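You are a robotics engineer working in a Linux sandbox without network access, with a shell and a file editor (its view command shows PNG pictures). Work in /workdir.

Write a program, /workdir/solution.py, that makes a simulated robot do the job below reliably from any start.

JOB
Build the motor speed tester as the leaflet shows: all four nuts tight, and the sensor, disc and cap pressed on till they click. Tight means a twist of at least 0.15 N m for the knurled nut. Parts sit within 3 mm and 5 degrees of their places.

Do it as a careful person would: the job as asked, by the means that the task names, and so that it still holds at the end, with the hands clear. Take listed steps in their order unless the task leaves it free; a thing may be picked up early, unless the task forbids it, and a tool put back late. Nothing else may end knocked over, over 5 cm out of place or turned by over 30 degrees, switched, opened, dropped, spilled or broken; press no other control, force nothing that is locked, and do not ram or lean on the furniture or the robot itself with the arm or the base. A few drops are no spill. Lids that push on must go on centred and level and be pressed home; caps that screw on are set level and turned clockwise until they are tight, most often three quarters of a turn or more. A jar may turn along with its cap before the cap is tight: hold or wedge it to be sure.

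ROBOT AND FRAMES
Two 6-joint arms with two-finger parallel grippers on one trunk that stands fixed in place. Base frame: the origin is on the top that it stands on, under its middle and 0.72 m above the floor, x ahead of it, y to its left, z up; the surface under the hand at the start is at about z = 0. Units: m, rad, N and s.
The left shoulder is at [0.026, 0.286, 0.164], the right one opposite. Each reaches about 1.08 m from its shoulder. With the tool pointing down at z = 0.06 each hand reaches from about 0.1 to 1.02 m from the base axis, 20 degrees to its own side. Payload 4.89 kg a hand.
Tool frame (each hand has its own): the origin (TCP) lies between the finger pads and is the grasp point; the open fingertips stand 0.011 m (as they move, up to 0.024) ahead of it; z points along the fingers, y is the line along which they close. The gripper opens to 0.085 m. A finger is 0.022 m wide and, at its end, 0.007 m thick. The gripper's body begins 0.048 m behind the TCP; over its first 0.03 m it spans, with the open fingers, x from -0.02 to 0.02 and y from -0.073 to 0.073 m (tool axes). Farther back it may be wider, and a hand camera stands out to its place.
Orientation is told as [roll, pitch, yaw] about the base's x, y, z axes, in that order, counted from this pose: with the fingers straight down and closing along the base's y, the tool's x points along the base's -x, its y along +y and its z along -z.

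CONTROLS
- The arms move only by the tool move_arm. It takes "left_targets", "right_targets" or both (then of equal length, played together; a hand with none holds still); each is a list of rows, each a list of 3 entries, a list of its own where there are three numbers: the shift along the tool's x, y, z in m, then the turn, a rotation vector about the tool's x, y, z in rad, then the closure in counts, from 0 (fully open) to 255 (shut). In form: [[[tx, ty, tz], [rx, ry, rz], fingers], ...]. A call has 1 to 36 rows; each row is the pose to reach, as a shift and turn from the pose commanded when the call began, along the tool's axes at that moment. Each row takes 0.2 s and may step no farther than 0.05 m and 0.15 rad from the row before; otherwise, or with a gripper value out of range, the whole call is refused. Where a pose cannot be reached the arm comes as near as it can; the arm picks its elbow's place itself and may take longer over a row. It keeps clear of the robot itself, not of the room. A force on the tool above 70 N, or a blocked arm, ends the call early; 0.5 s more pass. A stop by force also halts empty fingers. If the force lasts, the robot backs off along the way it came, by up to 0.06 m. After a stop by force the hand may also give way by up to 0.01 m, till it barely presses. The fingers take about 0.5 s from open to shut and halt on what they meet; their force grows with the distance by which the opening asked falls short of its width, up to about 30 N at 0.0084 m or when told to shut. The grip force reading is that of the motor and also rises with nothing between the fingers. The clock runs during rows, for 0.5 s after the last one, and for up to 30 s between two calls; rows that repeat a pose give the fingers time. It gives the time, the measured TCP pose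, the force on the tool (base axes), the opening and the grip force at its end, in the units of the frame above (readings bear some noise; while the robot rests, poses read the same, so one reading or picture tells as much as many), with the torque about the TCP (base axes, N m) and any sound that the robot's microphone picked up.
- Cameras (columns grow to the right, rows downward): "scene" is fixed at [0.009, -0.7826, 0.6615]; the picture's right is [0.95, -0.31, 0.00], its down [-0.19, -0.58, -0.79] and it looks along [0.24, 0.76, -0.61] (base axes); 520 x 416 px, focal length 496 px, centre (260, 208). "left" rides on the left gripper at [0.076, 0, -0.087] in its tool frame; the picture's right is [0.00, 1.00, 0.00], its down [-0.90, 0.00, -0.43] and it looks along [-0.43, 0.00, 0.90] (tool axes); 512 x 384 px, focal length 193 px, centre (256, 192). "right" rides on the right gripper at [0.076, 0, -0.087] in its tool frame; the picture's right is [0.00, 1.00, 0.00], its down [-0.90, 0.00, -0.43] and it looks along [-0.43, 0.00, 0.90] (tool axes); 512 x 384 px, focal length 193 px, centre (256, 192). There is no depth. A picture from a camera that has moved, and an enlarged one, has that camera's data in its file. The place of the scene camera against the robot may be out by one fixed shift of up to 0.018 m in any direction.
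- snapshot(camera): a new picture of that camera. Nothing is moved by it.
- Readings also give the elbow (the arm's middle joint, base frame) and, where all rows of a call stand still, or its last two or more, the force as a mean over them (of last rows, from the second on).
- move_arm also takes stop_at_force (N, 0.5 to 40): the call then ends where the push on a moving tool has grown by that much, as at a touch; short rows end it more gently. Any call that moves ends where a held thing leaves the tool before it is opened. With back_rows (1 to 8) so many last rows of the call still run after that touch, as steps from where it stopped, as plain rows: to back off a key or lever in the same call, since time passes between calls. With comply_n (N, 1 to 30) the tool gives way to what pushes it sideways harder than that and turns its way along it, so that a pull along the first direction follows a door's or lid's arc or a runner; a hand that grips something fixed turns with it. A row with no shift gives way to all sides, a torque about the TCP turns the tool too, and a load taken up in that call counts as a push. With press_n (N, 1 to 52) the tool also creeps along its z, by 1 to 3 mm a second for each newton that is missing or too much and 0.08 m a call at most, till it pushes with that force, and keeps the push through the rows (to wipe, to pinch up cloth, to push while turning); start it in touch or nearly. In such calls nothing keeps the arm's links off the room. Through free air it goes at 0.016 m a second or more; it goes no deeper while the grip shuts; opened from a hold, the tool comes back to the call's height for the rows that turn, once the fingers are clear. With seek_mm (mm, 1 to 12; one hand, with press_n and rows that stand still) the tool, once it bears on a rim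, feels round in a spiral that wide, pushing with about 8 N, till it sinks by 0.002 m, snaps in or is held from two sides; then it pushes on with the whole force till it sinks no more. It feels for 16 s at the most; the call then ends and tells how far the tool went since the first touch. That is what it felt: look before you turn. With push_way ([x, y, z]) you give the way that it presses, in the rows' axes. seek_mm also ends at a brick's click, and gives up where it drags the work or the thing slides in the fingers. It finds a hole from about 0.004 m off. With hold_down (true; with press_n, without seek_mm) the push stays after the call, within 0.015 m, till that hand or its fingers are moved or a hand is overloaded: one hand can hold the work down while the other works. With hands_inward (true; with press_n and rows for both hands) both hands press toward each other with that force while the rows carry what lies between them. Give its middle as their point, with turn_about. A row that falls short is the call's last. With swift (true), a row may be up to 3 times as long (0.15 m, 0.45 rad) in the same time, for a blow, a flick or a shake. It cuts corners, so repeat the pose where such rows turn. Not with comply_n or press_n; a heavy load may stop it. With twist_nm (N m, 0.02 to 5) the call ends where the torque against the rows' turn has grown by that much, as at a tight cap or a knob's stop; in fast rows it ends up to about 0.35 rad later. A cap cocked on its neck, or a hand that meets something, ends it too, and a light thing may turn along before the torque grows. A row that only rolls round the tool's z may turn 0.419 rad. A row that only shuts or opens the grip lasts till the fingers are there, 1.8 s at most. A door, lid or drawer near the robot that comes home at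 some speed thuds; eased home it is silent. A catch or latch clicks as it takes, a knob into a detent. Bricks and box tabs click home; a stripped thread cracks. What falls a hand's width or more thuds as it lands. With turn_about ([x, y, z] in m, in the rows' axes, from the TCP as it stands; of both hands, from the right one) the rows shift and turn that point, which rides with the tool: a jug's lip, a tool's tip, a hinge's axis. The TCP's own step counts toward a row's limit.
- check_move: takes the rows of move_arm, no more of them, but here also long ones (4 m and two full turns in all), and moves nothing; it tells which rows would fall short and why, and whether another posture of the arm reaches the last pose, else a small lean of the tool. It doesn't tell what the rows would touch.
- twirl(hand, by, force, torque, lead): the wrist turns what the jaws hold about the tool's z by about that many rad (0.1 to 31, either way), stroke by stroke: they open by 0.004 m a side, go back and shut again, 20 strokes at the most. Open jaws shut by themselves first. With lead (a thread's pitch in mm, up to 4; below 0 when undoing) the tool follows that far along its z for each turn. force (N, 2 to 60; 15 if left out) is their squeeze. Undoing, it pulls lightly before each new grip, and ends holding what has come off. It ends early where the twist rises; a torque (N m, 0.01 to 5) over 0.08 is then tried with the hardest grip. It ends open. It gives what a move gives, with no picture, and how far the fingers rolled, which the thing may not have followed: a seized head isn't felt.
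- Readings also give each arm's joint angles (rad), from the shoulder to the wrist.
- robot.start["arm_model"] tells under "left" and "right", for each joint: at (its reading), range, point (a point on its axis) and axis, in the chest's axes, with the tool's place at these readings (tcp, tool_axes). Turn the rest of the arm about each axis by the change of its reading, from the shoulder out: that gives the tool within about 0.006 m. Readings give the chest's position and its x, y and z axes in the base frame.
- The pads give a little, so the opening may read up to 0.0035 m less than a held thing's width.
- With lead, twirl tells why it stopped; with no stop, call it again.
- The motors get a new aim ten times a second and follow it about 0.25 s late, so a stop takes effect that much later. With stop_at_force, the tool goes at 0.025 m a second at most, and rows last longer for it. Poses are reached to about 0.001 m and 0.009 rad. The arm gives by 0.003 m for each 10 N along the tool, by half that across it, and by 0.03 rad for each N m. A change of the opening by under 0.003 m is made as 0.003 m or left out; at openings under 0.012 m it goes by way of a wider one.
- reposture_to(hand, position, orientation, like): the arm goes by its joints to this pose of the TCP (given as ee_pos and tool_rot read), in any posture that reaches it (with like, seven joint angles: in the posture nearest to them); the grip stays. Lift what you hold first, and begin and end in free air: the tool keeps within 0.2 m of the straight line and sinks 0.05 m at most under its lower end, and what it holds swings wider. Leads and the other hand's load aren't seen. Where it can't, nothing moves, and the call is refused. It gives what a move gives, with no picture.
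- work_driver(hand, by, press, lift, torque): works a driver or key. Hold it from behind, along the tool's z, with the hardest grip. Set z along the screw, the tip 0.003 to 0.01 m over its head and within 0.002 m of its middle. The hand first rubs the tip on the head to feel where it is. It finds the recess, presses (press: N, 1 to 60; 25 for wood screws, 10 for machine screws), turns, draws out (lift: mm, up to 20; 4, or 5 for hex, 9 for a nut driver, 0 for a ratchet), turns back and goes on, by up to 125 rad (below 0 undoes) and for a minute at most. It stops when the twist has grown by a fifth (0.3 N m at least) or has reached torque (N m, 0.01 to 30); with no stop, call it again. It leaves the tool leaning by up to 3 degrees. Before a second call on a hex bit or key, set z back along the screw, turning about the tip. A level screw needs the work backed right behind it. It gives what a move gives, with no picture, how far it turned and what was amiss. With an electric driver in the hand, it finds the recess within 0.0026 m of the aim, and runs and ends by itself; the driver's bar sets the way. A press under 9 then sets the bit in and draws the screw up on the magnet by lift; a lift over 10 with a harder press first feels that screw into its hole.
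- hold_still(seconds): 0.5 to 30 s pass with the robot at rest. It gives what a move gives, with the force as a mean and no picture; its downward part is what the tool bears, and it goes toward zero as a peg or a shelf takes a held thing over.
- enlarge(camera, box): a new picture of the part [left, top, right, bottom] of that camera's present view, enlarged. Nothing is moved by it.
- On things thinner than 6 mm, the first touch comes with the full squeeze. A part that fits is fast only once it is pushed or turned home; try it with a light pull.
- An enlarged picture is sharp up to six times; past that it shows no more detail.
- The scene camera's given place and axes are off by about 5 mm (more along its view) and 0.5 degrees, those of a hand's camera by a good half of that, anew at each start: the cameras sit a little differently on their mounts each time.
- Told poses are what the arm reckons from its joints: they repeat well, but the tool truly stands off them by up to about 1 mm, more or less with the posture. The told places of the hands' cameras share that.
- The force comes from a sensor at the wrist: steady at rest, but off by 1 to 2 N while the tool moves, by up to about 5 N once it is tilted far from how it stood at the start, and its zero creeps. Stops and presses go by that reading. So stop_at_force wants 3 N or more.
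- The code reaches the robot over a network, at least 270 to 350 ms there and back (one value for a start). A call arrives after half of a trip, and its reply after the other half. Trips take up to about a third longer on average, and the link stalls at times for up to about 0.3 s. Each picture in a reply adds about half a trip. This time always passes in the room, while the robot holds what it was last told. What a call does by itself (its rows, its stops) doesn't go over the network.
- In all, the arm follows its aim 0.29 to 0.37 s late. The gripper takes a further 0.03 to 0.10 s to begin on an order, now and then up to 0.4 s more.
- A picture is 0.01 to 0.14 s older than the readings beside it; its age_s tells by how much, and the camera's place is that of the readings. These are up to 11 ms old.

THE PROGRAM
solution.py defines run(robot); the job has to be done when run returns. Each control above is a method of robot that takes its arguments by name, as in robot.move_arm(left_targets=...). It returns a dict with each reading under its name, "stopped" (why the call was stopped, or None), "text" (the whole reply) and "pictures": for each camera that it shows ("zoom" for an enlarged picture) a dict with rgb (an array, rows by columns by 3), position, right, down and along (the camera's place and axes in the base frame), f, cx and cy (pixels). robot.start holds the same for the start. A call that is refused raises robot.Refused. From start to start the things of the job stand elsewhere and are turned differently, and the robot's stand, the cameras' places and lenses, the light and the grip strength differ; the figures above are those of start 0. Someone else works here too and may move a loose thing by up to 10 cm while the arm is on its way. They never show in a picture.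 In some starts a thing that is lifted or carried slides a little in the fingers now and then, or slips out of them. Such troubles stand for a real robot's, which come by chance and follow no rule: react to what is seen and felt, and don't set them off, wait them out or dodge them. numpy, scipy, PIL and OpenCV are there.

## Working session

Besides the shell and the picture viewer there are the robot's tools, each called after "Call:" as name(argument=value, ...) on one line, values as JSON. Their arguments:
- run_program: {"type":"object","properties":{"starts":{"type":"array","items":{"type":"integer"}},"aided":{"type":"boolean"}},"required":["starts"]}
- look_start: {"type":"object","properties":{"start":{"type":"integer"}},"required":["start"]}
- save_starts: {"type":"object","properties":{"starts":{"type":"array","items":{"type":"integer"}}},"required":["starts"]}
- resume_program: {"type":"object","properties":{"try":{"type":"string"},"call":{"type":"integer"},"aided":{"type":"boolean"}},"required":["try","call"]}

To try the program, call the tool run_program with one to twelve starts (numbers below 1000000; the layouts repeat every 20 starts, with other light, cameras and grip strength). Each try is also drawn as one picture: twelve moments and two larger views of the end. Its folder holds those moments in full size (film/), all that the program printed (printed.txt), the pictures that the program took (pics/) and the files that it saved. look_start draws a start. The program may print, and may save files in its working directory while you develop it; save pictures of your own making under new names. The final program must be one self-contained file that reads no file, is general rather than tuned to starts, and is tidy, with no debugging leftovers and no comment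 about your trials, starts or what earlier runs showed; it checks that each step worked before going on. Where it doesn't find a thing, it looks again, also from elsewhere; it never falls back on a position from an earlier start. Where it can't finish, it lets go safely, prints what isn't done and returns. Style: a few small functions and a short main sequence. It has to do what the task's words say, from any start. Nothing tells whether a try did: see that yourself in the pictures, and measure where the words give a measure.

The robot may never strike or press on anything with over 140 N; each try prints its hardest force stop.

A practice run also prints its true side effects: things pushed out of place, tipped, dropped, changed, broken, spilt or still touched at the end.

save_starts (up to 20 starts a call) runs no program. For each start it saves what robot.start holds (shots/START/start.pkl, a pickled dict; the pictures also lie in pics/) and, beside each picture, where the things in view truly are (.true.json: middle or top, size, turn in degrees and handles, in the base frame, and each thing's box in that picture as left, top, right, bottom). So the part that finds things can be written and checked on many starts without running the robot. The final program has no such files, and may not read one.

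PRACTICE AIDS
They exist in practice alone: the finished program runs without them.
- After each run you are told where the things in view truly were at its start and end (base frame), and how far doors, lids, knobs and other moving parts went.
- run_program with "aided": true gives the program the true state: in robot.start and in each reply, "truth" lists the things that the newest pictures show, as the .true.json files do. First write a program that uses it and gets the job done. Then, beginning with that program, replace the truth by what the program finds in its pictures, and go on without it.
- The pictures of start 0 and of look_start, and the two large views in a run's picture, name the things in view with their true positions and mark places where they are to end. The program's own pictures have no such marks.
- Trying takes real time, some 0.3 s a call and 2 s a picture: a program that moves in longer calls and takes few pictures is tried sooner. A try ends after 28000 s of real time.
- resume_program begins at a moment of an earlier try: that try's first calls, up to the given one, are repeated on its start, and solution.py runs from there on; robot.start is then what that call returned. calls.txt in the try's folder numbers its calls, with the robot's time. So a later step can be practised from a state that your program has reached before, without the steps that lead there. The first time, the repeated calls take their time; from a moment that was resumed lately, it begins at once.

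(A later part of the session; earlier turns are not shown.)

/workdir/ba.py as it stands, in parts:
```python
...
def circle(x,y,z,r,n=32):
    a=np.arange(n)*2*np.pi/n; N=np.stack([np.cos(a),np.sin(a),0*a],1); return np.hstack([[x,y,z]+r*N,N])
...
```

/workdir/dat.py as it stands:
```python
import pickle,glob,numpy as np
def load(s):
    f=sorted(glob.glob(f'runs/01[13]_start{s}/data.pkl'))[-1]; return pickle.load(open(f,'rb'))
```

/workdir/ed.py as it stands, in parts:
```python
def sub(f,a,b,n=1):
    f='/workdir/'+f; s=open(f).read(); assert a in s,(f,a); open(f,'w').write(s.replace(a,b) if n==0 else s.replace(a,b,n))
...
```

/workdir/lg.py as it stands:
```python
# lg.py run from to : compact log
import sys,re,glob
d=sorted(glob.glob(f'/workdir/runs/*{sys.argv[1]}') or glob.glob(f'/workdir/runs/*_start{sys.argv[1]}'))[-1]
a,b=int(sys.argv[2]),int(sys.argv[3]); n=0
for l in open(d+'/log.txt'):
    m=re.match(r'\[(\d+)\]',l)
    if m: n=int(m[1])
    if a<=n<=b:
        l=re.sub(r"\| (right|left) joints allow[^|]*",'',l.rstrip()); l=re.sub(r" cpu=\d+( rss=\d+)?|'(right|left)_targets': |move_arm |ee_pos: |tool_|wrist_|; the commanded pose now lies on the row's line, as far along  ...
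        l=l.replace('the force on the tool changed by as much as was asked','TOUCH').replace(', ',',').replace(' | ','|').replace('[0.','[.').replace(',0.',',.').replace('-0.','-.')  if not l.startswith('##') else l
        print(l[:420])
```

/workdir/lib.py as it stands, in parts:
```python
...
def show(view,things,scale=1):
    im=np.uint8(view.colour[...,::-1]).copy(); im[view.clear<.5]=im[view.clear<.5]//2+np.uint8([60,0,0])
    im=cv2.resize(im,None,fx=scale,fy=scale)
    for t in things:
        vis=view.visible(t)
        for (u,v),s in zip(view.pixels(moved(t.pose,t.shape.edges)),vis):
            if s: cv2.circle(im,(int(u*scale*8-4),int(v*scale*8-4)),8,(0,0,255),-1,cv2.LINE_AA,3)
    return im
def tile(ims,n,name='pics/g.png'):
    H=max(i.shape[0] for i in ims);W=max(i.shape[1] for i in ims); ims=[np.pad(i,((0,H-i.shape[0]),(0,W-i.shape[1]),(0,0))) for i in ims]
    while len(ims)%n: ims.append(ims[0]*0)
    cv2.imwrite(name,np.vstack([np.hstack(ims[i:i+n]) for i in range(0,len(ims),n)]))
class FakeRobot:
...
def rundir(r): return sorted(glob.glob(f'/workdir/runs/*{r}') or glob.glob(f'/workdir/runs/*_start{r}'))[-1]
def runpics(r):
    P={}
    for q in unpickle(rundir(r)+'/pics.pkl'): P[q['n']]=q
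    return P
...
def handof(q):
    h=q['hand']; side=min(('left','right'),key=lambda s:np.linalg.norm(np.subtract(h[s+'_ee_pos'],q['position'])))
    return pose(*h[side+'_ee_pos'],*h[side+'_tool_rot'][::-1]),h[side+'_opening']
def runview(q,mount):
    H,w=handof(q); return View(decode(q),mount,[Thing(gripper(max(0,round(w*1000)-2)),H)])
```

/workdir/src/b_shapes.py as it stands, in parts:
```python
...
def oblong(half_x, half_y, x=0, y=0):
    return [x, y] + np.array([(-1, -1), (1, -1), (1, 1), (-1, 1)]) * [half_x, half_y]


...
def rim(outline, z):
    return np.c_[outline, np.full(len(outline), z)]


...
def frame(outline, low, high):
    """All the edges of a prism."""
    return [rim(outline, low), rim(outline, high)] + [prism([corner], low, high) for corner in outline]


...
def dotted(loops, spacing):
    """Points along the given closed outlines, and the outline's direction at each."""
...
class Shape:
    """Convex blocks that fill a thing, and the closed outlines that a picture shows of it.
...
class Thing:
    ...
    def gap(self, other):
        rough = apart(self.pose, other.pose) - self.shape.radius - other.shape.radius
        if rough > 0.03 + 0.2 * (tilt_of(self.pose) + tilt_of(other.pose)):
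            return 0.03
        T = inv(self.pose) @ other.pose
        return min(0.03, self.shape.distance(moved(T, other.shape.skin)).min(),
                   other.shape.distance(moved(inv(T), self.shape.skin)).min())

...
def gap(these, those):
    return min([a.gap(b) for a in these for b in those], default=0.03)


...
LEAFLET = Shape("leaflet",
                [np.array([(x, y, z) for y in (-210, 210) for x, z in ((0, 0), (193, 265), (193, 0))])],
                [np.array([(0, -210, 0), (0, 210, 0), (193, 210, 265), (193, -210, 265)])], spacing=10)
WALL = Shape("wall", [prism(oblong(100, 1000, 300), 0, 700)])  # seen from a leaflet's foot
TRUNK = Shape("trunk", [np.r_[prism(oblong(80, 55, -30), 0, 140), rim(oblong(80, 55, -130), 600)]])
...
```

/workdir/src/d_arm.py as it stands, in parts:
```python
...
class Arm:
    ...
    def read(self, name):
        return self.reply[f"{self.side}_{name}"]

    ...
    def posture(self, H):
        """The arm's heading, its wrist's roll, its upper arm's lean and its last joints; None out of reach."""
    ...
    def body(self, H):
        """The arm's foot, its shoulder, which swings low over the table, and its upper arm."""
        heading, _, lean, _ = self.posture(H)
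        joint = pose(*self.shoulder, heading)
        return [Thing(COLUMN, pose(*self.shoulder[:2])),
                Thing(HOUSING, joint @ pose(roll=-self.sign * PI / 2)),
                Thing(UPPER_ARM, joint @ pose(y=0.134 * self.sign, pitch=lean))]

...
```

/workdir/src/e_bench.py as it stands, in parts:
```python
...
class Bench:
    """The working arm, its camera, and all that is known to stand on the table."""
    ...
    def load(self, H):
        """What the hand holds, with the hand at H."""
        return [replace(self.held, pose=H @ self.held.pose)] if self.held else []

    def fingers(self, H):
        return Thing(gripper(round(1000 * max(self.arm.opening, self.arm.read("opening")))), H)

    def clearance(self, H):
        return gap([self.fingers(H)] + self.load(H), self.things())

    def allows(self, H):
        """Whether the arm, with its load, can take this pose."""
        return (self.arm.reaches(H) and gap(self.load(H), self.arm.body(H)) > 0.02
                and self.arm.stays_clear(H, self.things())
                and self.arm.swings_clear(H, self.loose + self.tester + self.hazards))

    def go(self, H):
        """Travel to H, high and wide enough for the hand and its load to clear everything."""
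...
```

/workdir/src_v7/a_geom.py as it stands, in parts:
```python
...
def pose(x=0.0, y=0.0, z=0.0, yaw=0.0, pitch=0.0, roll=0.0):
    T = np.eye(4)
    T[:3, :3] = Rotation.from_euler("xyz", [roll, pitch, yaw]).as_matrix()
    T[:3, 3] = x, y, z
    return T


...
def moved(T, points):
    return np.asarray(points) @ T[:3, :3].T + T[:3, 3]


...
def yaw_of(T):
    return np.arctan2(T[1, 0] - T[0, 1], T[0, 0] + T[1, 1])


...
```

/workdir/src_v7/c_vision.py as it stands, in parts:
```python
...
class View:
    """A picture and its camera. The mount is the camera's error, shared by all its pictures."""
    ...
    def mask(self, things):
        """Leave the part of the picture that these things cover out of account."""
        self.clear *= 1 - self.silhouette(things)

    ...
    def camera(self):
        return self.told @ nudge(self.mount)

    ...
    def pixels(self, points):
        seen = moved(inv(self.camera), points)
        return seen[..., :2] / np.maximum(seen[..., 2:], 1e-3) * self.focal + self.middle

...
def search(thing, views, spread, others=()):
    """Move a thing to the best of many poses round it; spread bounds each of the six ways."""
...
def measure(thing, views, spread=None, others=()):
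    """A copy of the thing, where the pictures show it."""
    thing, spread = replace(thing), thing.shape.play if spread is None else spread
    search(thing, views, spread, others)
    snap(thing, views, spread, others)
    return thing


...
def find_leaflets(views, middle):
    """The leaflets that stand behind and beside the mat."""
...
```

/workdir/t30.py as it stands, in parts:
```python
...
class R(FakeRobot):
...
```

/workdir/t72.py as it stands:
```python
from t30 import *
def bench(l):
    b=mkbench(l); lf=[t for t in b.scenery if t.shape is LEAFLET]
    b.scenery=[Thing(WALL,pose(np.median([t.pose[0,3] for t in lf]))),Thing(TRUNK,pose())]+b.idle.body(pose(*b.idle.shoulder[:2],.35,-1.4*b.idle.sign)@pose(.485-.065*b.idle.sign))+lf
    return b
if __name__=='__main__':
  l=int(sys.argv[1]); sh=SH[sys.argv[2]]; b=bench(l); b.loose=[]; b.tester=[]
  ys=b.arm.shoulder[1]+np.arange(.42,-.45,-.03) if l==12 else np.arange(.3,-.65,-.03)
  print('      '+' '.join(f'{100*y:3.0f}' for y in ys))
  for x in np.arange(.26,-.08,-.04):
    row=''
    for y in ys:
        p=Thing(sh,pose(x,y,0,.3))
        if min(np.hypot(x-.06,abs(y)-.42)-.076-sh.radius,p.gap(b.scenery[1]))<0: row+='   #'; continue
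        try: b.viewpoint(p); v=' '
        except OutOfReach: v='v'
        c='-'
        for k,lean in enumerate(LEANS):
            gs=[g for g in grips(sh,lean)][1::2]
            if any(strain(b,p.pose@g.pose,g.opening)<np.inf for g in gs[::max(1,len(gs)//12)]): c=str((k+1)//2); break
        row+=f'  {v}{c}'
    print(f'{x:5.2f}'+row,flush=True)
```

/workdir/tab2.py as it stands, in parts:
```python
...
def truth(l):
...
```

View /workdir/runs/030_start182/film.png

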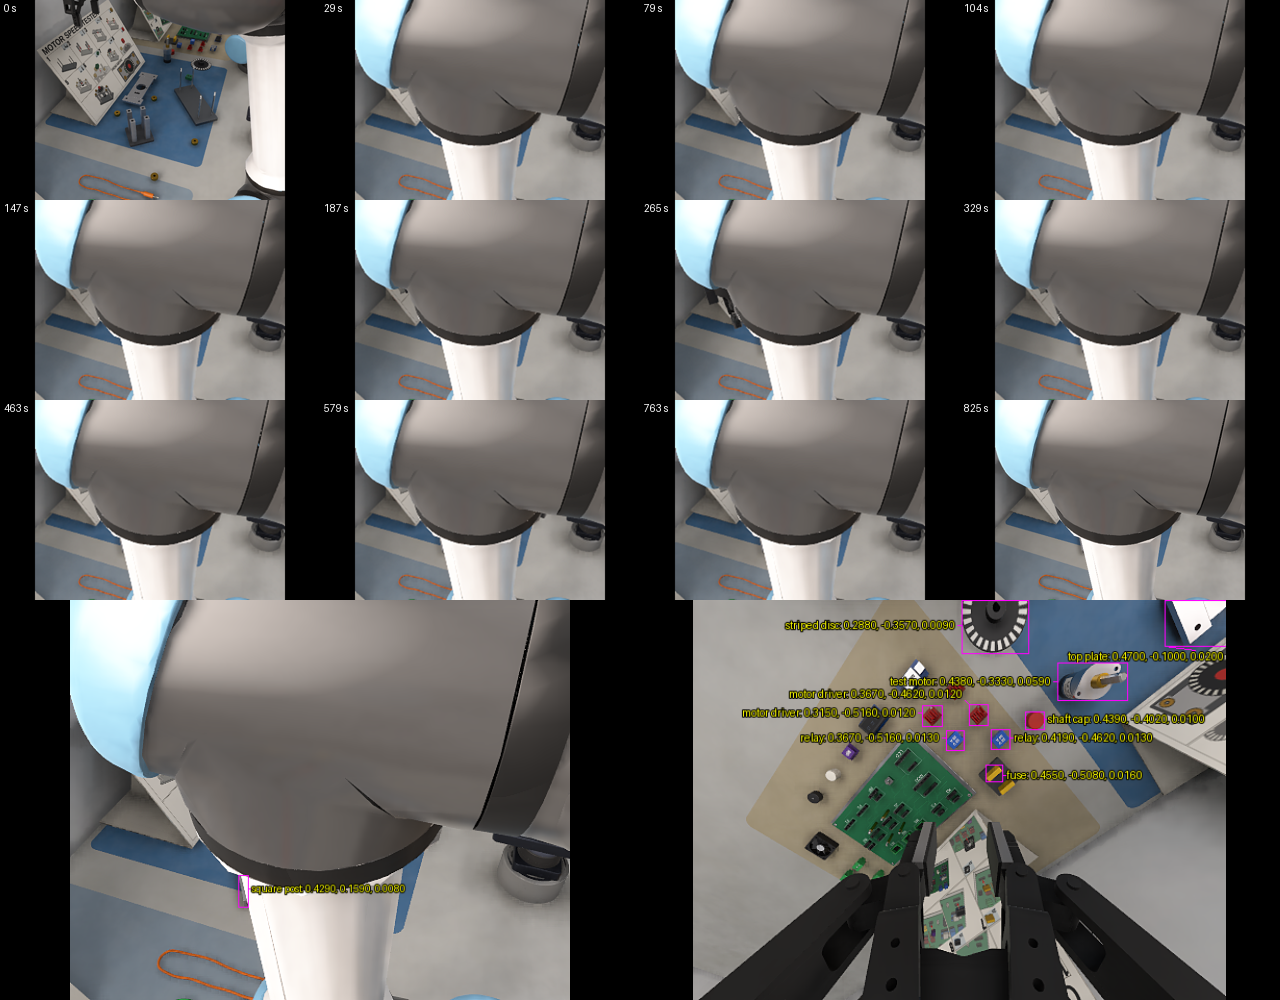

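```bash
cd /workdir && python3 lg.py 030_start182 222 231 | cut -c1-250; cat > t73.py <<'E'
from t30 import *
import re
def first(r):
    n=int(re.search(r'start(\d+)',r)[1]); b=Bench(R(n%20)); L=open(rundir(r)+'/log.txt').read(); P=runpics(r)
    ns=[int(m) for m in re.findall(r'\[(\d+)\] snapshot.*look_round',L)]
    ns=np.split(ns,np.flatnonzero(np.diff(ns)>4)+1)[0]
    vs=[runview(P[n],np.zeros(6)) for n in ns]
    for v,n in zip(vs,ns): v.mask(v.cover+b.arm.body(handof(P[n])[0]))
    return b,vs,n%20
if __name__=='__main__':
  for f in sorted(glob.glob('runs/02[78]_start*')+glob.glob('runs/030_start*')):
    b,vs,l=first(f[5:]); lf=find_leaflets(vs,b.middle)
    T=[t for t in truth(l) if 'leaflet' in t['name']]
    print(f[5:],len(vs),round(b.middle,2),[(*(t.pose[:2,3]*1000).round().astype(int).tolist(),round(np.degrees(yaw_of(t.pose))),round(float(t.score),2)) for t in lf],'|',[(round(1000*t['centre'][0]-96.5),round(1000*t['centre'][1])) for t in T],flush=True)
E
python3 t73.py
```

```text
[222] enlarge {camera: right,box: [163,15,351,204]} <recognise/picture/look>
## RECOG 222 post [448.0, -307.0] None [(UP, 0.43), (POST_DOWN, 0.4), (UP, 0.38)]
[223] {9 rows last [-.1357,-.0633,-.0002] [.0,.0,.785] 207} <picture/go/travel>
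    time: 466.6|[.6332,-.3706,.1731]|rot: [-.002,-.003,-.784]|force: [.0,-.2,.2]|torque: [.03,-.02,.0]|opening: 0.016|grip_force: 0.0 
[224] enlarge {camera: right,box: [161,9,354,207]} <recognise/picture/look>
## RECOG 224 post [598.0, -335.0] None [(POST_DOWN, 0.57), (POST_DOWN, 0.54), (POST_DOWN, 0.53)]
[225] {12 rows last [-.0365,-.0448,.0001] [-.0,.0,-1.309] 207} <picture/go/travel>
    time: 471.0|[.6274,-.428,.1729]|rot: [-.003,-.002,.522]|force: [.4,-.1,.2]|torque: [.03,.06,.01]|opening: 0.016|grip_force: 0.1 
[226] enlarge {camera: right,box: [160,3,353,210]} <recognise/picture/look>
[227] {4 rows last [.0211,.0073,-.0] [-.0,.0,-.262] 207} <picture/go/travel>
    time: 473.9|[.6059,-.4324,.1727]|rot: [-.003,-.004,.783]|force: [.5,-.5,.4]|torque: [.08,.06,.01]|opening: 0.016|grip_force: 0.1 
[228] enlarge {camera: right,box: [179,82,265,166]} <recognise/picture/look>
[229] {18 rows last [.1028,-.0787,-.0001] [.0,.0,1.833] 207} <picture/go/travel>
    time: 479.3|[.5889,-.5602,.1729]|rot: [-.002,-.004,-1.049]|force: [.3,-.6,.9]|torque: [.09,.03,.01]|opening: 0.016|grip_force: 0.0 
[230] enlarge {camera: right,box: [248,84,338,163]} <recognise/picture/look>
## RECOG 230 post [584.0, -453.0] None [(POST_DOWN, 0.77), (POST_DOWN, 0.77), (POST_DOWN, 0.63)]
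[231] {14 rows last [.5294,.0027,-.0001] [-.0,.0,-1.571] 207} <picture/go/travel>
    time: 484.1|[.3257,-.1005,.173]|rot: [-.002,-.002,.52]|force: [.5,-.7,.5]|torque: [.1,.07,.03]|opening: 0.016|grip_force: 0.0 
027_start141 5 0.5 [(539, 561, 0, 0.53), (527, -102, 0, 0.58), (524, 1225, 0, 0.79)] | [(536, 493)]
027_start142 6 -0.1 [(541, -79, -1, 0.51), (531, 631, 0, 0.64), (536, -692, 0, 0.59)] | []
027_start146 6 0.54 [(469, 581, 0, 0.62), (477, -40, 0, 0.66), (474, 1274, 1, 0.51)] | []
027_start149 6 -0.09 [(535, 626, 0, 0.69), (533, -112, 3, 0.5), (533, -703, 0, 0.65)] | []
027_start150 3 0.51 [(532, -98, 0, 0.72), (536, 546, -3, 0.74), (516, 1230, 4, 0.08)] | [(530, -86), (530, -690)]
027_start152 4 0.49 [(535, 499, -2, 0.83), (528, -93, 0, 0.61), (526, 1229, 1, 0.24)] | [(530, -90)]
027_start153 6 -0.08 [(526, -94, 0, 0.72), (525, 633, 0, 0.68), (527, -687, 0, 0.72)] | []
027_start154 6 0.51 [(529, 496, -1, 0.56), (533, 1229, 0, 0.62), (532, -96, 0, 0.54)] | []
027_start157 6 -0.1 [(525, -136, 2, 0.4), (532, -693, 0, 0.54), (527, 627, 0, 0.78)] | []
027_start159 3 0.59 [(542, 622, -1, 0.85), (532, -5, 0, 0.76), (535, 1316, -1, 0.11)] | [(530, -86), (530, -690)]
028_start160 6 -0.09 [(532, -99, 0, 0.49), (533, -704, 0, 0.61), (531, 626, 0, 0.59)] | []
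028_start161 6 0.5 [(543, 563, 0, 0.82), (529, -94, 0, 0.66), (530, 1222, 0, 0.85)] | []
028_start164 6 -0.09 [(489, -109, 0, 0.58), (478, -692, 0, 0.54), (479, 624, 0, 0.81)] | []
028_start165 6 0.51 [(527, 507, 0, 0.55), (527, 1231, 0, 0.55), (528, -100, 0, 0.6)] | []
028_start166 6 0.54 [(473, 582, 0, 0.56), (480, -41, 0, 0.83), (480, 1274, 0, 0.51)] | []
028_start170 3 0.51 [(531, -91, 0, 0.78), (535, 545, -2, 0.72), (521, 1225, 3, 0.08)] | [(530, -86), (530, -690)]
028_start172 4 0.49 [(532, 502, -1, 0.55), (526, -100, 0, 0.63), (527, 1237, 1, 0.24)] | [(530, -90)]
028_start174 6 0.51 [(527, 489, -1, 0.71), (530, -94, 0, 0.58), (530, 1222, 0, 0.81)] | []
028_start177 6 -0.1 [(525, -140, 2, 0.83), (529, -692, 0, 0.74), (528, 621, 0, 0.88)] | []
028_start179 3 0.59 [(540, 627, 0, 0.57), (531, 6, 0, 0.51), (447, 1279, -4, 0.03)] | [(530, -86), (530, -690)]
030_start182 6 -0.1 [(536, -77, -2, 0.56), (530, -701, 0, 0.68), (531, 631, 0, 0.71)] | []
030_start183 6 -0.2 [(537, -233, 0, 0.58), (531, -800, 0, 0.65), (529, 529, 0, 0.6)] | []
030_start187 6 -0.08 [(523, -93, 1, 0.46), (532, -699, 0, 0.58), (530, 638, 0, 0.6)] | []
030_start188 6 -0.08 [(533, -90, 1, 0.8), (534, -694, 0, 0.68), (532, 620, 0, 0.92)] | []
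030_start189 6 -0.09 [(529, 629, 0, 0.57), (530, -110, 3, 0.59), (532, -702, 0, 0.69)] | []
030_start191 6 -0.09 [(539, -86, 0, 0.55), (531, -693, 0, 0.55), (533, 632, 0, 0.52)] | []
030_start193 6 -0.08 [(531, -94, 0, 0.72), (531, -686, 0, 0.7), (533, 629, 0, 0.57)] | []
030_start195 6 -0.09 [(539, -73, -1, 0.8), (531, 617, 0, 0.83), (531, -693, 0, 0.74)] | []
030_start196 6 -0.09 [(439, -71, 0, 0.47), (435, -703, 0, 0.64), (433, 625, -1, 0.39)] | []
030_start198 6 -0.07 [(531, -75, 0, 0.61), (531, 628, 0, 0.59), (532, -690, 0, 0.55)] | []
```

```bash
cd /workdir && python3 - <<'E'
import re,numpy as np
L=open('runs/030_start182/log.txt').read().split('\n'); 
for i,s in enumerate(L):
    m=re.search(r'ee_pos: (\[.*?\]) \| tool_rot: (\[.*?\]) \| force: (\[.*?\])',s)
    if m and i>200:
        p,r,f=map(eval,m.groups())
        if np.linalg.norm(f)>2.5 or 'stopped' in s or 'heard' in s or (p[0]>.5 and p[1]<-.38): print(L[i-1][:6],L[i-1].split('<')[1].split('>')[0],p,r,f,re.findall('stopped.*|heard[^|]*',s))
E
python3 lg.py 030_start182 398 404 | cut -c1-220
```

```text
[107]  look_round/go/travel [0.5268, -0.4002, 0.2806] [-0.002, 0.181, -0.002] [-0.1, 0.4, 0.0] []
[225]  picture/go/travel [0.6274, -0.428, 0.1729] [-0.003, -0.002, 0.522] [0.4, -0.1, 0.2] []
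[227]  picture/go/travel [0.6059, -0.4324, 0.1727] [-0.003, -0.004, 0.783] [0.5, -0.5, 0.4] []
[229]  picture/go/travel [0.5889, -0.5602, 0.1729] [-0.002, -0.004, -1.049] [0.3, -0.6, 0.9] []
[335]  picture/go/travel [0.6335, -0.4158, 0.173] [0.0, -0.003, 0.785] [0.0, -0.3, 0.1] []
[337]  picture/go/travel [0.6034, -0.43, 0.1733] [0.0, -0.003, 0.785] [0.0, -0.4, 0.0] []
[339]  picture/go/travel [0.5861, -0.559, 0.1732] [0.003, 0.002, -1.046] [0.0, 0.7, 0.7] []
[398] enlarge {camera: right,box: [165,86,251,160]} <recognise/picture/look>
[399] {4 rows last [.0124,-.094,.0] [-.0,-.0,.262] 183} <picture/go/travel>
    time: 817.7|[.3893,-.5255,.1727]|rot: [.0,.002,-.786]|force: [.2,.2,-.1]|torque: [-.02,.04,.01]|opening: 0.0239|grip_force: 0.0 
[400] enlarge {camera: right,box: [265,84,350,160]} <recognise/picture/look>
## RECOG 400 post [420.0, -449.0] None [(UP, 0.79), (UP, 0.77), (UP, 0.75)]
## FAILED no post is to be seen within reach
[401] {2 rows last [.0,.0,-.0] [.0,-.0,.0] 159} <back_off/let_go/set_fingers>
    time: 820.0|[.3894,-.5254,.1727]|rot: [-.002,.002,-.784]|force: [.2,.2,.1]|mean force: [.13,.19,-.03]|torque: [-.02,.04,.01]|opening: 0.0319|grip_force: 0.0 
[402] {3 rows last [-.0,-.0,-.06] [-.0,.0,-.0] 159,stop_at_force: 20} <back_off/let_go/straight>
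    time: 823.6|[.3897,-.525,.233]|rot: [-.002,.002,-.784]|force: [-.2,-.4,-.1]|torque: [.09,-.04,-.01]|opening: 0.0319|grip_force: 0.1 
[403] {3 rows last [.0,-.0,-.0471] [.0,.0,-.0] 159} <withdraw/straight>
    time: 825.2|[.3893,-.5249,.2804]|rot: [-.002,.002,-.784]|force: [.0,-.1,-.3]|torque: [.02,.0,-.01]|opening: 0.0319|grip_force: 0.1 
```

```bash
cd /workdir && grep -n "snapshot" runs/030_start182/log.txt | cut -c1-30 | tr '\n' ' '; cat see2.py; python3 - <<'E'
from lib import *
P=runpics('030_start182')
ns=[n for n in P if P[n]['kind']=='right' and handof(P[n])[0][1,3]<-.3 and handof(P[n])[0][0,3]>.45]
print(ns)
ims=[]
for n in ns:
    v=runview(P[n],np.zeros(6)); ims.append(show(v,[Thing(LEAFLET,pose(.53,-.69))]))
tile(ims,2)
E
```

```text
7:[4] snapshot {'camera': 'rig 10:[6] snapshot {'camera': 'ri 13:[8] snapshot {'camera': 'ri 16:[10] snapshot {'camera': 'r 19:[12] snapshot {'camera': 'r 22:[14] snapshot {'camera': 'r 206:[100] snapshot {'camera':  209:[102] snapshot {'camera':  212:[104] snapshot {'camera':  215:[106] snapshot {'camera':  218:[108] snapshot {'camera':  221:[110] snapshot {'camera':  373:[190] snapshot {'camera':  376:[192] snapshot {'camera':  379:[194] snapshot {'camera':  382:[196] snapshot {'camera':  385:[198] snapshot {'camera':  388:[200] snapshot {'camera':  568:[296] snapshot {'camera':  571:[298] snapshot {'camera':  574:[300] snapshot {'camera':  577:[302] snapshot {'camera':  580:[304] snapshot {'camera':  583:[306] snapshot {'camera':  # see2.py ncols run:n run:n ...
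from lib import *
ims=[]; C={}
for a in sys.argv[2:]:
    r,n=a.split(':'); raw=n[-1]=='r'; n=int(n.rstrip('r'))
    if r not in C: C[r]=runpics(r),runfits(r)
    P,F=C[r]; fs=[] if raw else [f for f in F if n in f['n']]
    v=runview(P[n],fs[0]['mount'] if fs else np.zeros(6)); im=decode(P[n])['rgb'][...,::-1].copy()
    for f in fs:
        t=Thing(SH[f['name']],f['pose']); vis=v.visible(t,[Thing(SH[o],p) for o,p in f['others'] if o in SH])
        for (x,y),s in zip(v.pixels(moved(t.pose,t.shape.edges)),vis):
            if s: cv2.circle(im,(int(x*8-4),int(y*8-4)),10,(255,0,255) if t.shape.upright is not CAP else (0,255,0),-1,cv2.LINE_AA,3)
    cv2.putText(im,a,(3,14),0,.5,(0,255,255)); ims.append(im)
tile(ims,int(sys.argv[1]))
[12, 108, 198, 304]
```

View /workdir/pics/g.png

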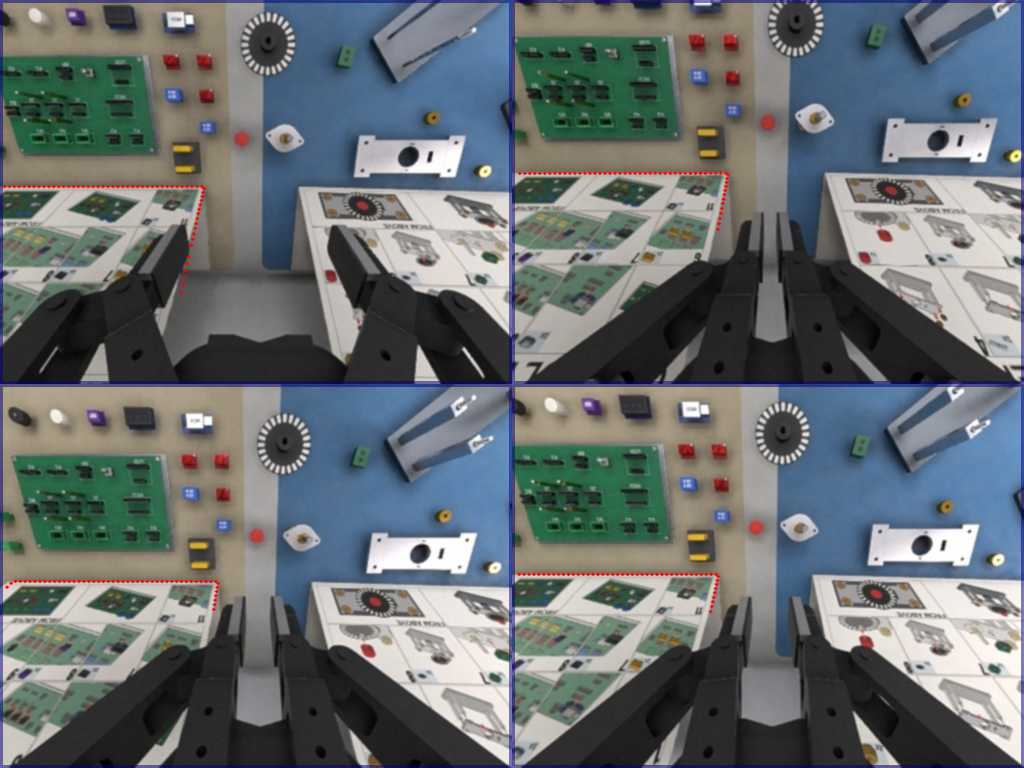

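```bash
cd /workdir && python3 lg.py 030_start182 333 342 | cut -c1-250; python3 - <<'E'
from lib import *
P=runpics('030_start182')
ims=[]
for n in (226,228,230,336,338,340,396,398,400):
    v=runview(P[n],np.zeros(6)); im=show(v,[Thing(LEAFLET,pose(.53,-.69))]); cv2.putText(im,str(n),(3,20),0,.7,(0,255,255)); ims.append(cv2.resize(im,(400,int(400*im.shape[0]/im.shape[1]))))
tile(ims,3)
E
```

```text
[333] {6 rows last [.145,-.0344,-.0] [.0,.0,-.523] 183} <picture/go/travel>
    time: 692.6|[.4904,-.3194,.1724]|rot: [-.002,.002,.002]|force: [.1,-.6,-.3]|torque: [.1,.02,.01]|opening: 0.0239|grip_force: 0.0 
[334] enlarge {camera: right,box: [164,16,352,204]} <recognise/picture/look>
## RECOG 334 post [440.0, -319.0] None [(UP, 0.41), (POST_DOWN, 0.4), (UP, 0.34)]
[335] {9 rows last [-.1432,-.0966,-.0001] [.0,.0,-.785] 183} <picture/go/travel>
    time: 696.6|[.6335,-.4158,.173]|rot: [.0,-.003,.785]|force: [.0,-.3,.1]|torque: [.05,-.01,.01]|opening: 0.0239|grip_force: 0.0 
[336] enlarge {camera: right,box: [160,9,354,207]} <recognise/picture/look>
[337] {2 rows last [.0318,.0107,-.0] [-.0,.0,-.0] 183} <picture/go/travel>
    time: 699.0|[.6034,-.43,.1733]|rot: [.0,-.003,.785]|force: [.0,-.4,.0]|torque: [.06,.0,.02]|opening: 0.0239|grip_force: 0.1 
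[338] enlarge {camera: right,box: [178,86,263,163]} <recognise/picture/look>
[339] {16 rows last [.1031,-.0791,.0001] [.0,.0,1.833] 183} <picture/go/travel>
    time: 704.0|[.5861,-.559,.1732]|rot: [.003,.002,-1.046]|force: [.0,.7,.7]|torque: [.06,-.02,.0]|opening: 0.0239|grip_force: 0.1 
[340] enlarge {camera: right,box: [251,90,336,161]} <recognise/picture/look>
## RECOG 340 post [598.0, -451.0] None [(POST_DOWN, 0.86), (POST_DOWN, 0.77), (POST_DOWN, 0.61)]
[341] {14 rows last [.5271,.004,.0] [.0,.0,-1.571] 183} <picture/go/travel>
    time: 708.7|[.3261,-.1007,.173]|rot: [.0,-.004,.523]|force: [.2,-.4,.3]|torque: [.06,.01,.01]|opening: 0.0239|grip_force: 0.0 
[342] enlarge {camera: right,box: [160,3,352,210]} <recognise/picture/look>
## RECOG 342 post [283.0, -126.0] None [(UP, 1.0), (UP, 1.0), (UP, 0.71)]
```

View /workdir/pics/g.png

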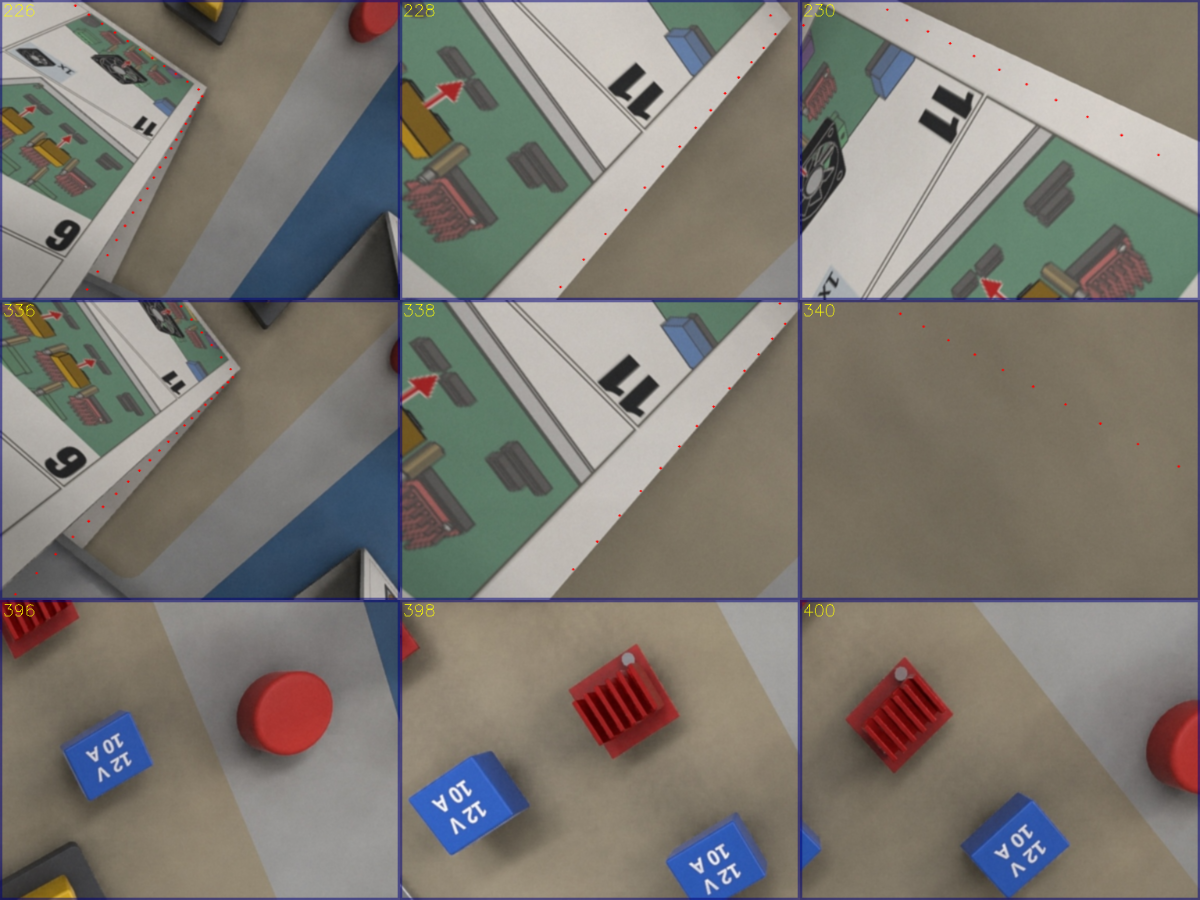

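```bash
cd /workdir && cat > t74.py <<'E'
from t72 import *
b=Bench(R(2)); lf=[Thing(LEAFLET,pose(.536,-.077,0,-.035)),Thing(LEAFLET,pose(.53,-.701))]
b.scenery=[Thing(WALL,pose(.531)),Thing(TRUNK,pose())]+lf
b.arm.opening=.024; b.arm.reply=dict(b.arm.reply,right_opening=.024)
b.arm.aim=pose(.6034,-.43,.1733,.785); out=[]
b.arm.travel=lambda p: out.extend(p)
b.go(pose(.5861,-.559,.1732,-1.046))
T=Thing(LEAFLET,pose(.53,-.69))
for P in out: print(P[:3,3].round(3),round(yaw_of(P),2),round(b.clearance(P),3),round(b.fingers(P).gap(T),3),b.allows(P),np.round(b.arm.posture(P)[:3],2))
E
python3 t74.py; python3 - <<'E'
import json,glob
for f in glob.glob('/workdir/shots/2/pics/*scene*.true.json'):
    d=json.load(open(f)); 
    for t in (d if isinstance(d,list) else d.get('things',d)):
        if 'leaflet' in str(t): print(t)
E
```

```text
[ 0.602 -0.439  0.173] 0.66 0.025 0.02 True [-0.28  0.95  0.17]
[ 0.601 -0.447  0.173] 0.54 0.023 0.018 True [-0.3   0.84  0.17]
[ 0.6   -0.456  0.173] 0.42 0.019 0.016 True [-0.32  0.73  0.17]
[ 0.599 -0.465  0.173] 0.29 0.017 0.015 True [-0.33  0.63  0.16]
[ 0.598 -0.473  0.173] 0.17 0.016 0.018 True [-0.35  0.52  0.16]
[ 0.596 -0.482  0.173] 0.05 0.019 0.019 True [-0.37  0.42  0.16]
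[ 0.595 -0.49   0.173] -0.07 0.019 0.019 True [-0.38  0.31  0.16]
[ 0.594 -0.499  0.173] -0.19 0.019 0.019 True [-0.4   0.2   0.16]
[ 0.593 -0.508  0.173] -0.32 0.017 0.02 True [-0.41  0.1   0.16]
[ 0.592 -0.516  0.173] -0.44 0.019 0.024 True [-0.43 -0.01  0.16]
[ 0.591 -0.525  0.173] -0.56 0.024 0.024 True [-0.45 -0.11  0.16]
[ 0.59  -0.533  0.173] -0.68 0.024 0.024 True [-0.46 -0.22  0.17]
[ 0.588 -0.542  0.173] -0.8 0.024 0.024 True [-0.48 -0.33  0.17]
[ 0.587 -0.551  0.173] -0.93 0.024 0.024 True [-0.49 -0.43  0.17]
[ 0.586 -0.559  0.173] -1.05 0.025 0.025 True [-0.51 -0.54  0.17]
{'name': 'control board leaflet', 'centre': [0.626, -0.69, 0.133], 'size': [0.42, 0.193, 0.265], 'yaw': -90.0, 'tilt': 0, 'foot_top_z': [0.0, 0.265], 'box': [194, 0, 314, 88]}
```

```bash
cd /workdir && cat > t75.py <<'E'
from lib import *
import json
ims=[]
for l in range(20):
    v=View(FakeRobot(l).start['pictures']['scene'],np.zeros(6))
    if v.camera[2,3]>.8: continue
    d=json.load(open(glob.glob(f'/workdir/shots/{l}/pics/*scene*.true.json')[0])); d=d if isinstance(d,list) else d['things']
    im=cv2.resize(np.uint8(v.colour[...,::-1]),None,fx=1.5,fy=1.5)
    for t in d:
        if 'leaflet' in t['name']:
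            P=pose(*t['centre'][:2],0,np.radians(t['yaw']+90))@pose(-.0965)
            for (x,y) in v.pixels(moved(P,dotted(frame(np.array([(0,-210),(0,210),(193,210),(193,-210)]),0,.1)[:1],10)[0])).tolist()+v.pixels(moved(P,LEAFLET.edges)).tolist(): cv2.circle(im,(int(x*1.5),int(y*1.5)),1,(0,0,255),-1)
    ims.append(im); print(l,v.camera[:3,3])
tile(ims[:4],2)
E
python3 t75.py
```

```text
0 [ 0.009  -0.7826  0.6615]
1 [0.1412 1.0406 0.7708]
2 [0.0787 0.6506 0.6209]
5 [0.0327 1.324  0.4871]
6 [-0.1689  1.278   0.5043]
11 [0.047  0.6854 0.5382]
12 [0.1524 1.0975 0.6946]
13 [ 0.0142 -0.7832  0.6125]
18 [ 0.1327 -0.8253  0.6173]
```

View /workdir/pics/g.png

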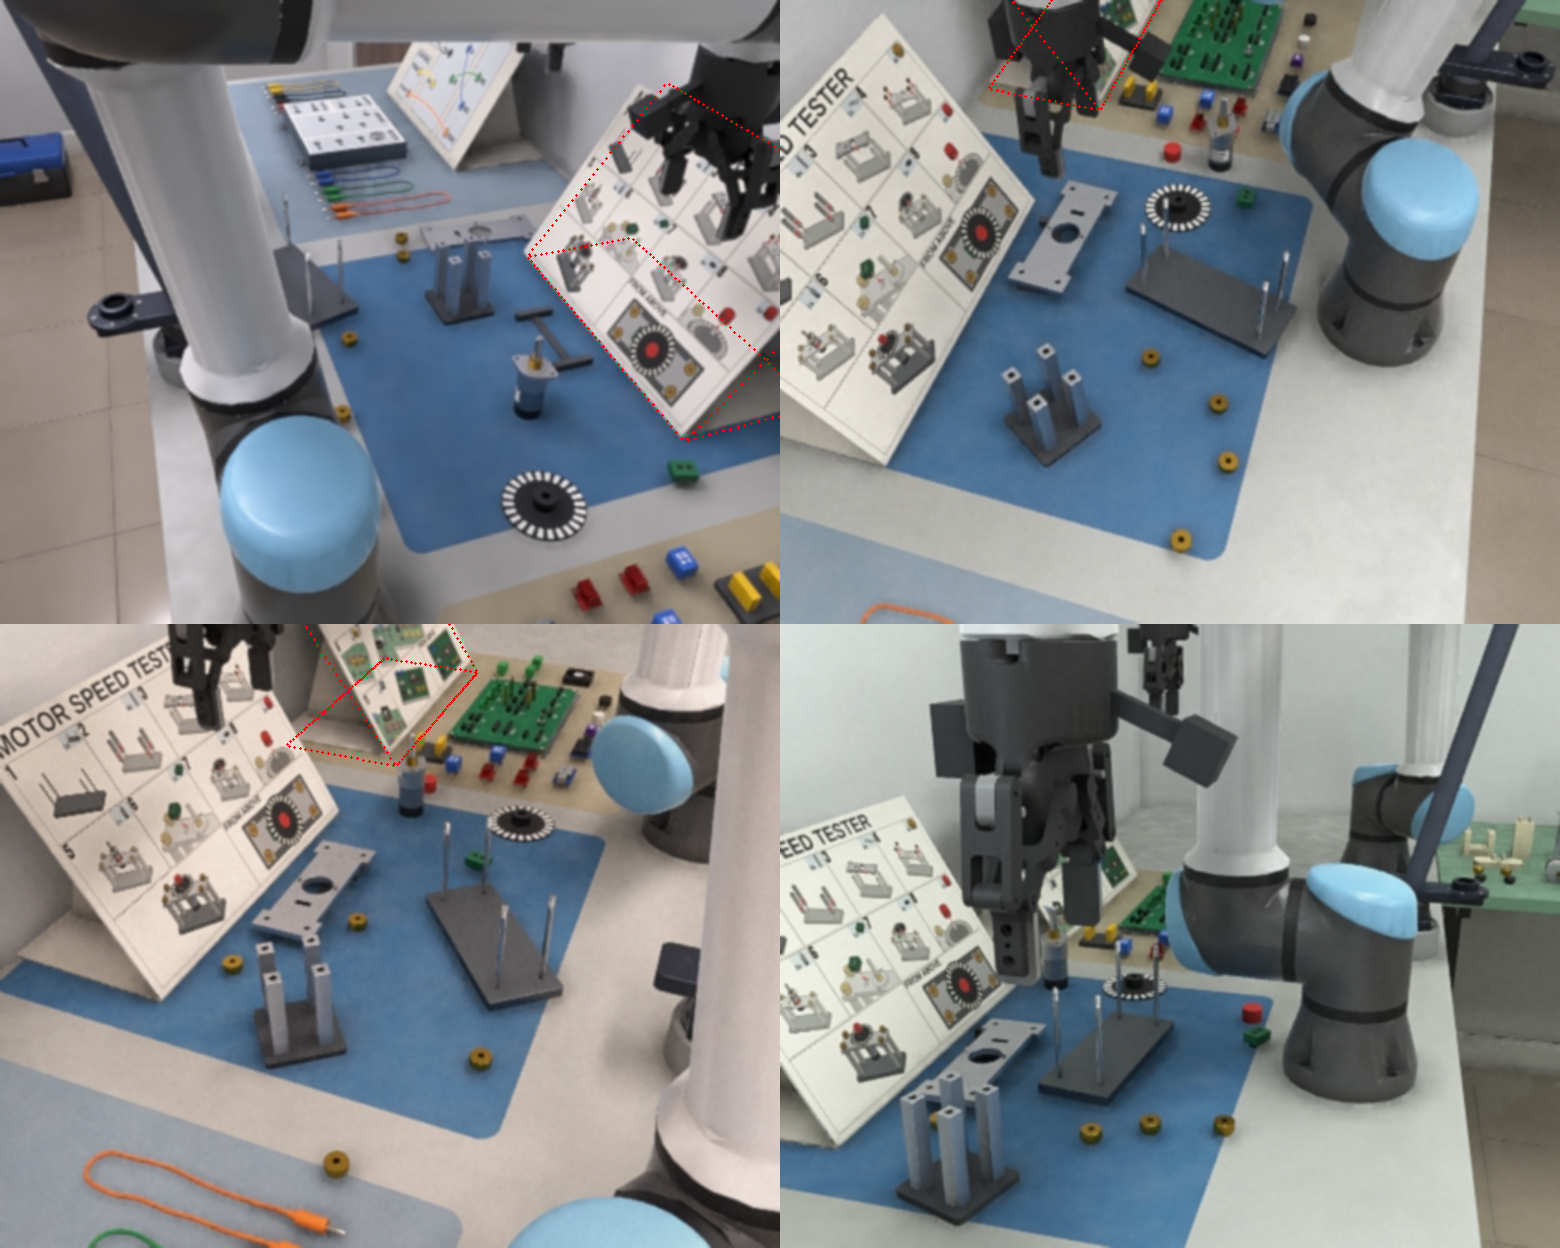

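```bash
cd /workdir; cat > t76.py <<'E'
from t73 import *
for r in '030_start182','030_start188','030_start195','028_start161','028_start174':
    b,vs,l=first(r); L=open(rundir(r)+'/log.txt').read()
    mount=np.array(eval(re.search(r'CAL <.*?> (\[.*\])',L)[1]))/1000
    for v in vs: v.mount=mount
    lf=[t for t in find_leaflets(vs,b.middle) if abs(t.pose[1,3]-b.middle)<.65]
    for t in lf:
        o=[]
        for run in 135,145,153,160,170,193:
            S=Shape("leaflet",[np.array([(x, y, z) for y in (-210, 210) for x, z in ((0, 0), (run, 265), (193, 0))])],[np.array([(0, -210, 0), (0, 210, 0), (run, 210, 265), (run, -210, 265)])], spacing=10)
            m=measure(Thing(S,t.pose),vs,(0.02, 0.03, 0, 0, 0, 0.07)); o.append((run,round(float(m.score),2),*(m.pose[:2,3]*1000).round().astype(int).tolist()))
        print(r,o)
E
python3 t76.py
```

```text
030_start182 [(135, 0.61, 535, -84), (145, 0.66, 535, -84), (153, 0.68, 535, -84), (160, 0.6, 535, -85), (170, 0.59, 535, -85), (193, 0.62, 535, -85)]
030_start182 [(135, 0.61, 528, -691), (145, 0.65, 528, -691), (153, 0.7, 528, -691), (160, 0.66, 528, -692), (170, 0.62, 528, -701), (193, 0.63, 528, -702)]
030_start188 [(135, 0.63, 531, -87), (145, 0.69, 531, -87), (153, 0.7, 531, -87), (160, 0.67, 531, -87), (170, 0.63, 531, -87), (193, 0.64, 531, -88)]
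030_start188 [(135, 0.61, 532, -690), (145, 0.75, 532, -690), (153, 0.77, 532, -691), (160, 0.7, 532, -691), (170, 0.63, 532, -692), (193, 0.56, 532, -696)]
030_start195 [(135, 0.65, 539, -70), (145, 0.63, 539, -71), (153, 0.64, 539, -71), (160, 0.64, 539, -71), (170, 0.6, 539, -71), (193, 0.57, 539, -70)]
030_start195 [(135, 0.63, 530, -690), (145, 0.72, 530, -691), (153, 0.75, 530, -692), (160, 0.68, 530, -693), (170, 0.58, 530, -694), (193, 0.56, 530, -697)]
028_start161 [(135, 0.8, 544, 564), (145, 0.8, 544, 564), (153, 0.79, 544, 564), (160, 0.79, 544, 564), (170, 0.78, 544, 564), (193, 0.76, 544, 564)]
028_start161 [(135, 0.62, 530, -90), (145, 0.67, 530, -90), (153, 0.73, 530, -91), (160, 0.7, 530, -92), (170, 0.64, 530, -92), (193, 0.53, 530, -96)]
028_start174 [(135, 0.64, 527, 490), (145, 0.67, 527, 490), (153, 0.64, 527, 490), (160, 0.57, 527, 489), (170, 0.59, 527, 491), (193, 0.59, 527, 491)]
028_start174 [(135, 0.67, 531, -89), (145, 0.74, 531, -90), (153, 0.75, 531, -91), (160, 0.67, 531, -91), (170, 0.6, 531, -92), (193, 0.56, 531, -93)]
```

```bash
cd /workdir && python3 - <<'E'
from ed import *
sub('src/b_shapes.py','''                [np.array([(x, y, z) for y in (-210, 210) for x, z in ((0, 0), (193, 265), (193, 0))])],
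                [np.array([(0, -210, 0), (0, 210, 0), (193, 210, 265), (193, -210, 265)])], spacing=10)''','''                [np.r_[rim(oblong(97, 210, 97), 0), rim(oblong(21, 210, 173), 265)]],
                [np.array([(0, -210, 0), (0, 210, 0), (152, 210, 265), (152, -210, 265)])], spacing=10)''')
E
for s in 183 196 191; do echo == $s; grep -n -E "FAILED|STEP" runs/030_start$s/log.txt | grep -B1 -A1 FAILED | cut -c1-100; done
```

```text
== 183
574:## STEP 11 sensor after call 266 t 1122.0
589:## FAILED something is in the fingers' way
617:## STEP 11 sensor after call 289 t 1179.5
664:## FAILED something is in the fingers' way
692:## STEP 11 sensor after call 328 t 1270.2
== 196
298:## STEP 6 nut after call 138 t 306.4
315:## FAILED the fingers did not close on the nut
343:## STEP 6 nut after call 162 t 359.1
== 191
404:## STEP 8 nut after call 186 t 659.1
427:## FAILED the part slipped out of the fingers
455:## STEP 8 nut after call 213 t 719.0
525:## STEP 9 nut after call 246 t 933.5
558:## FAILED the part slipped out of the fingers
586:## STEP 9 nut after call 279 t 1000.7
--
724:## STEP 11 sensor after call 344 t 1273.3
735:## FAILED the sensor is no longer there
763:## STEP 11 sensor after call 365 t 1319.4
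852:## STEP 12 disc after call 408 t 1431.0
909:## FAILED the disc does not sit true
937:## STEP 12 disc after call 449 t 1514.8
```

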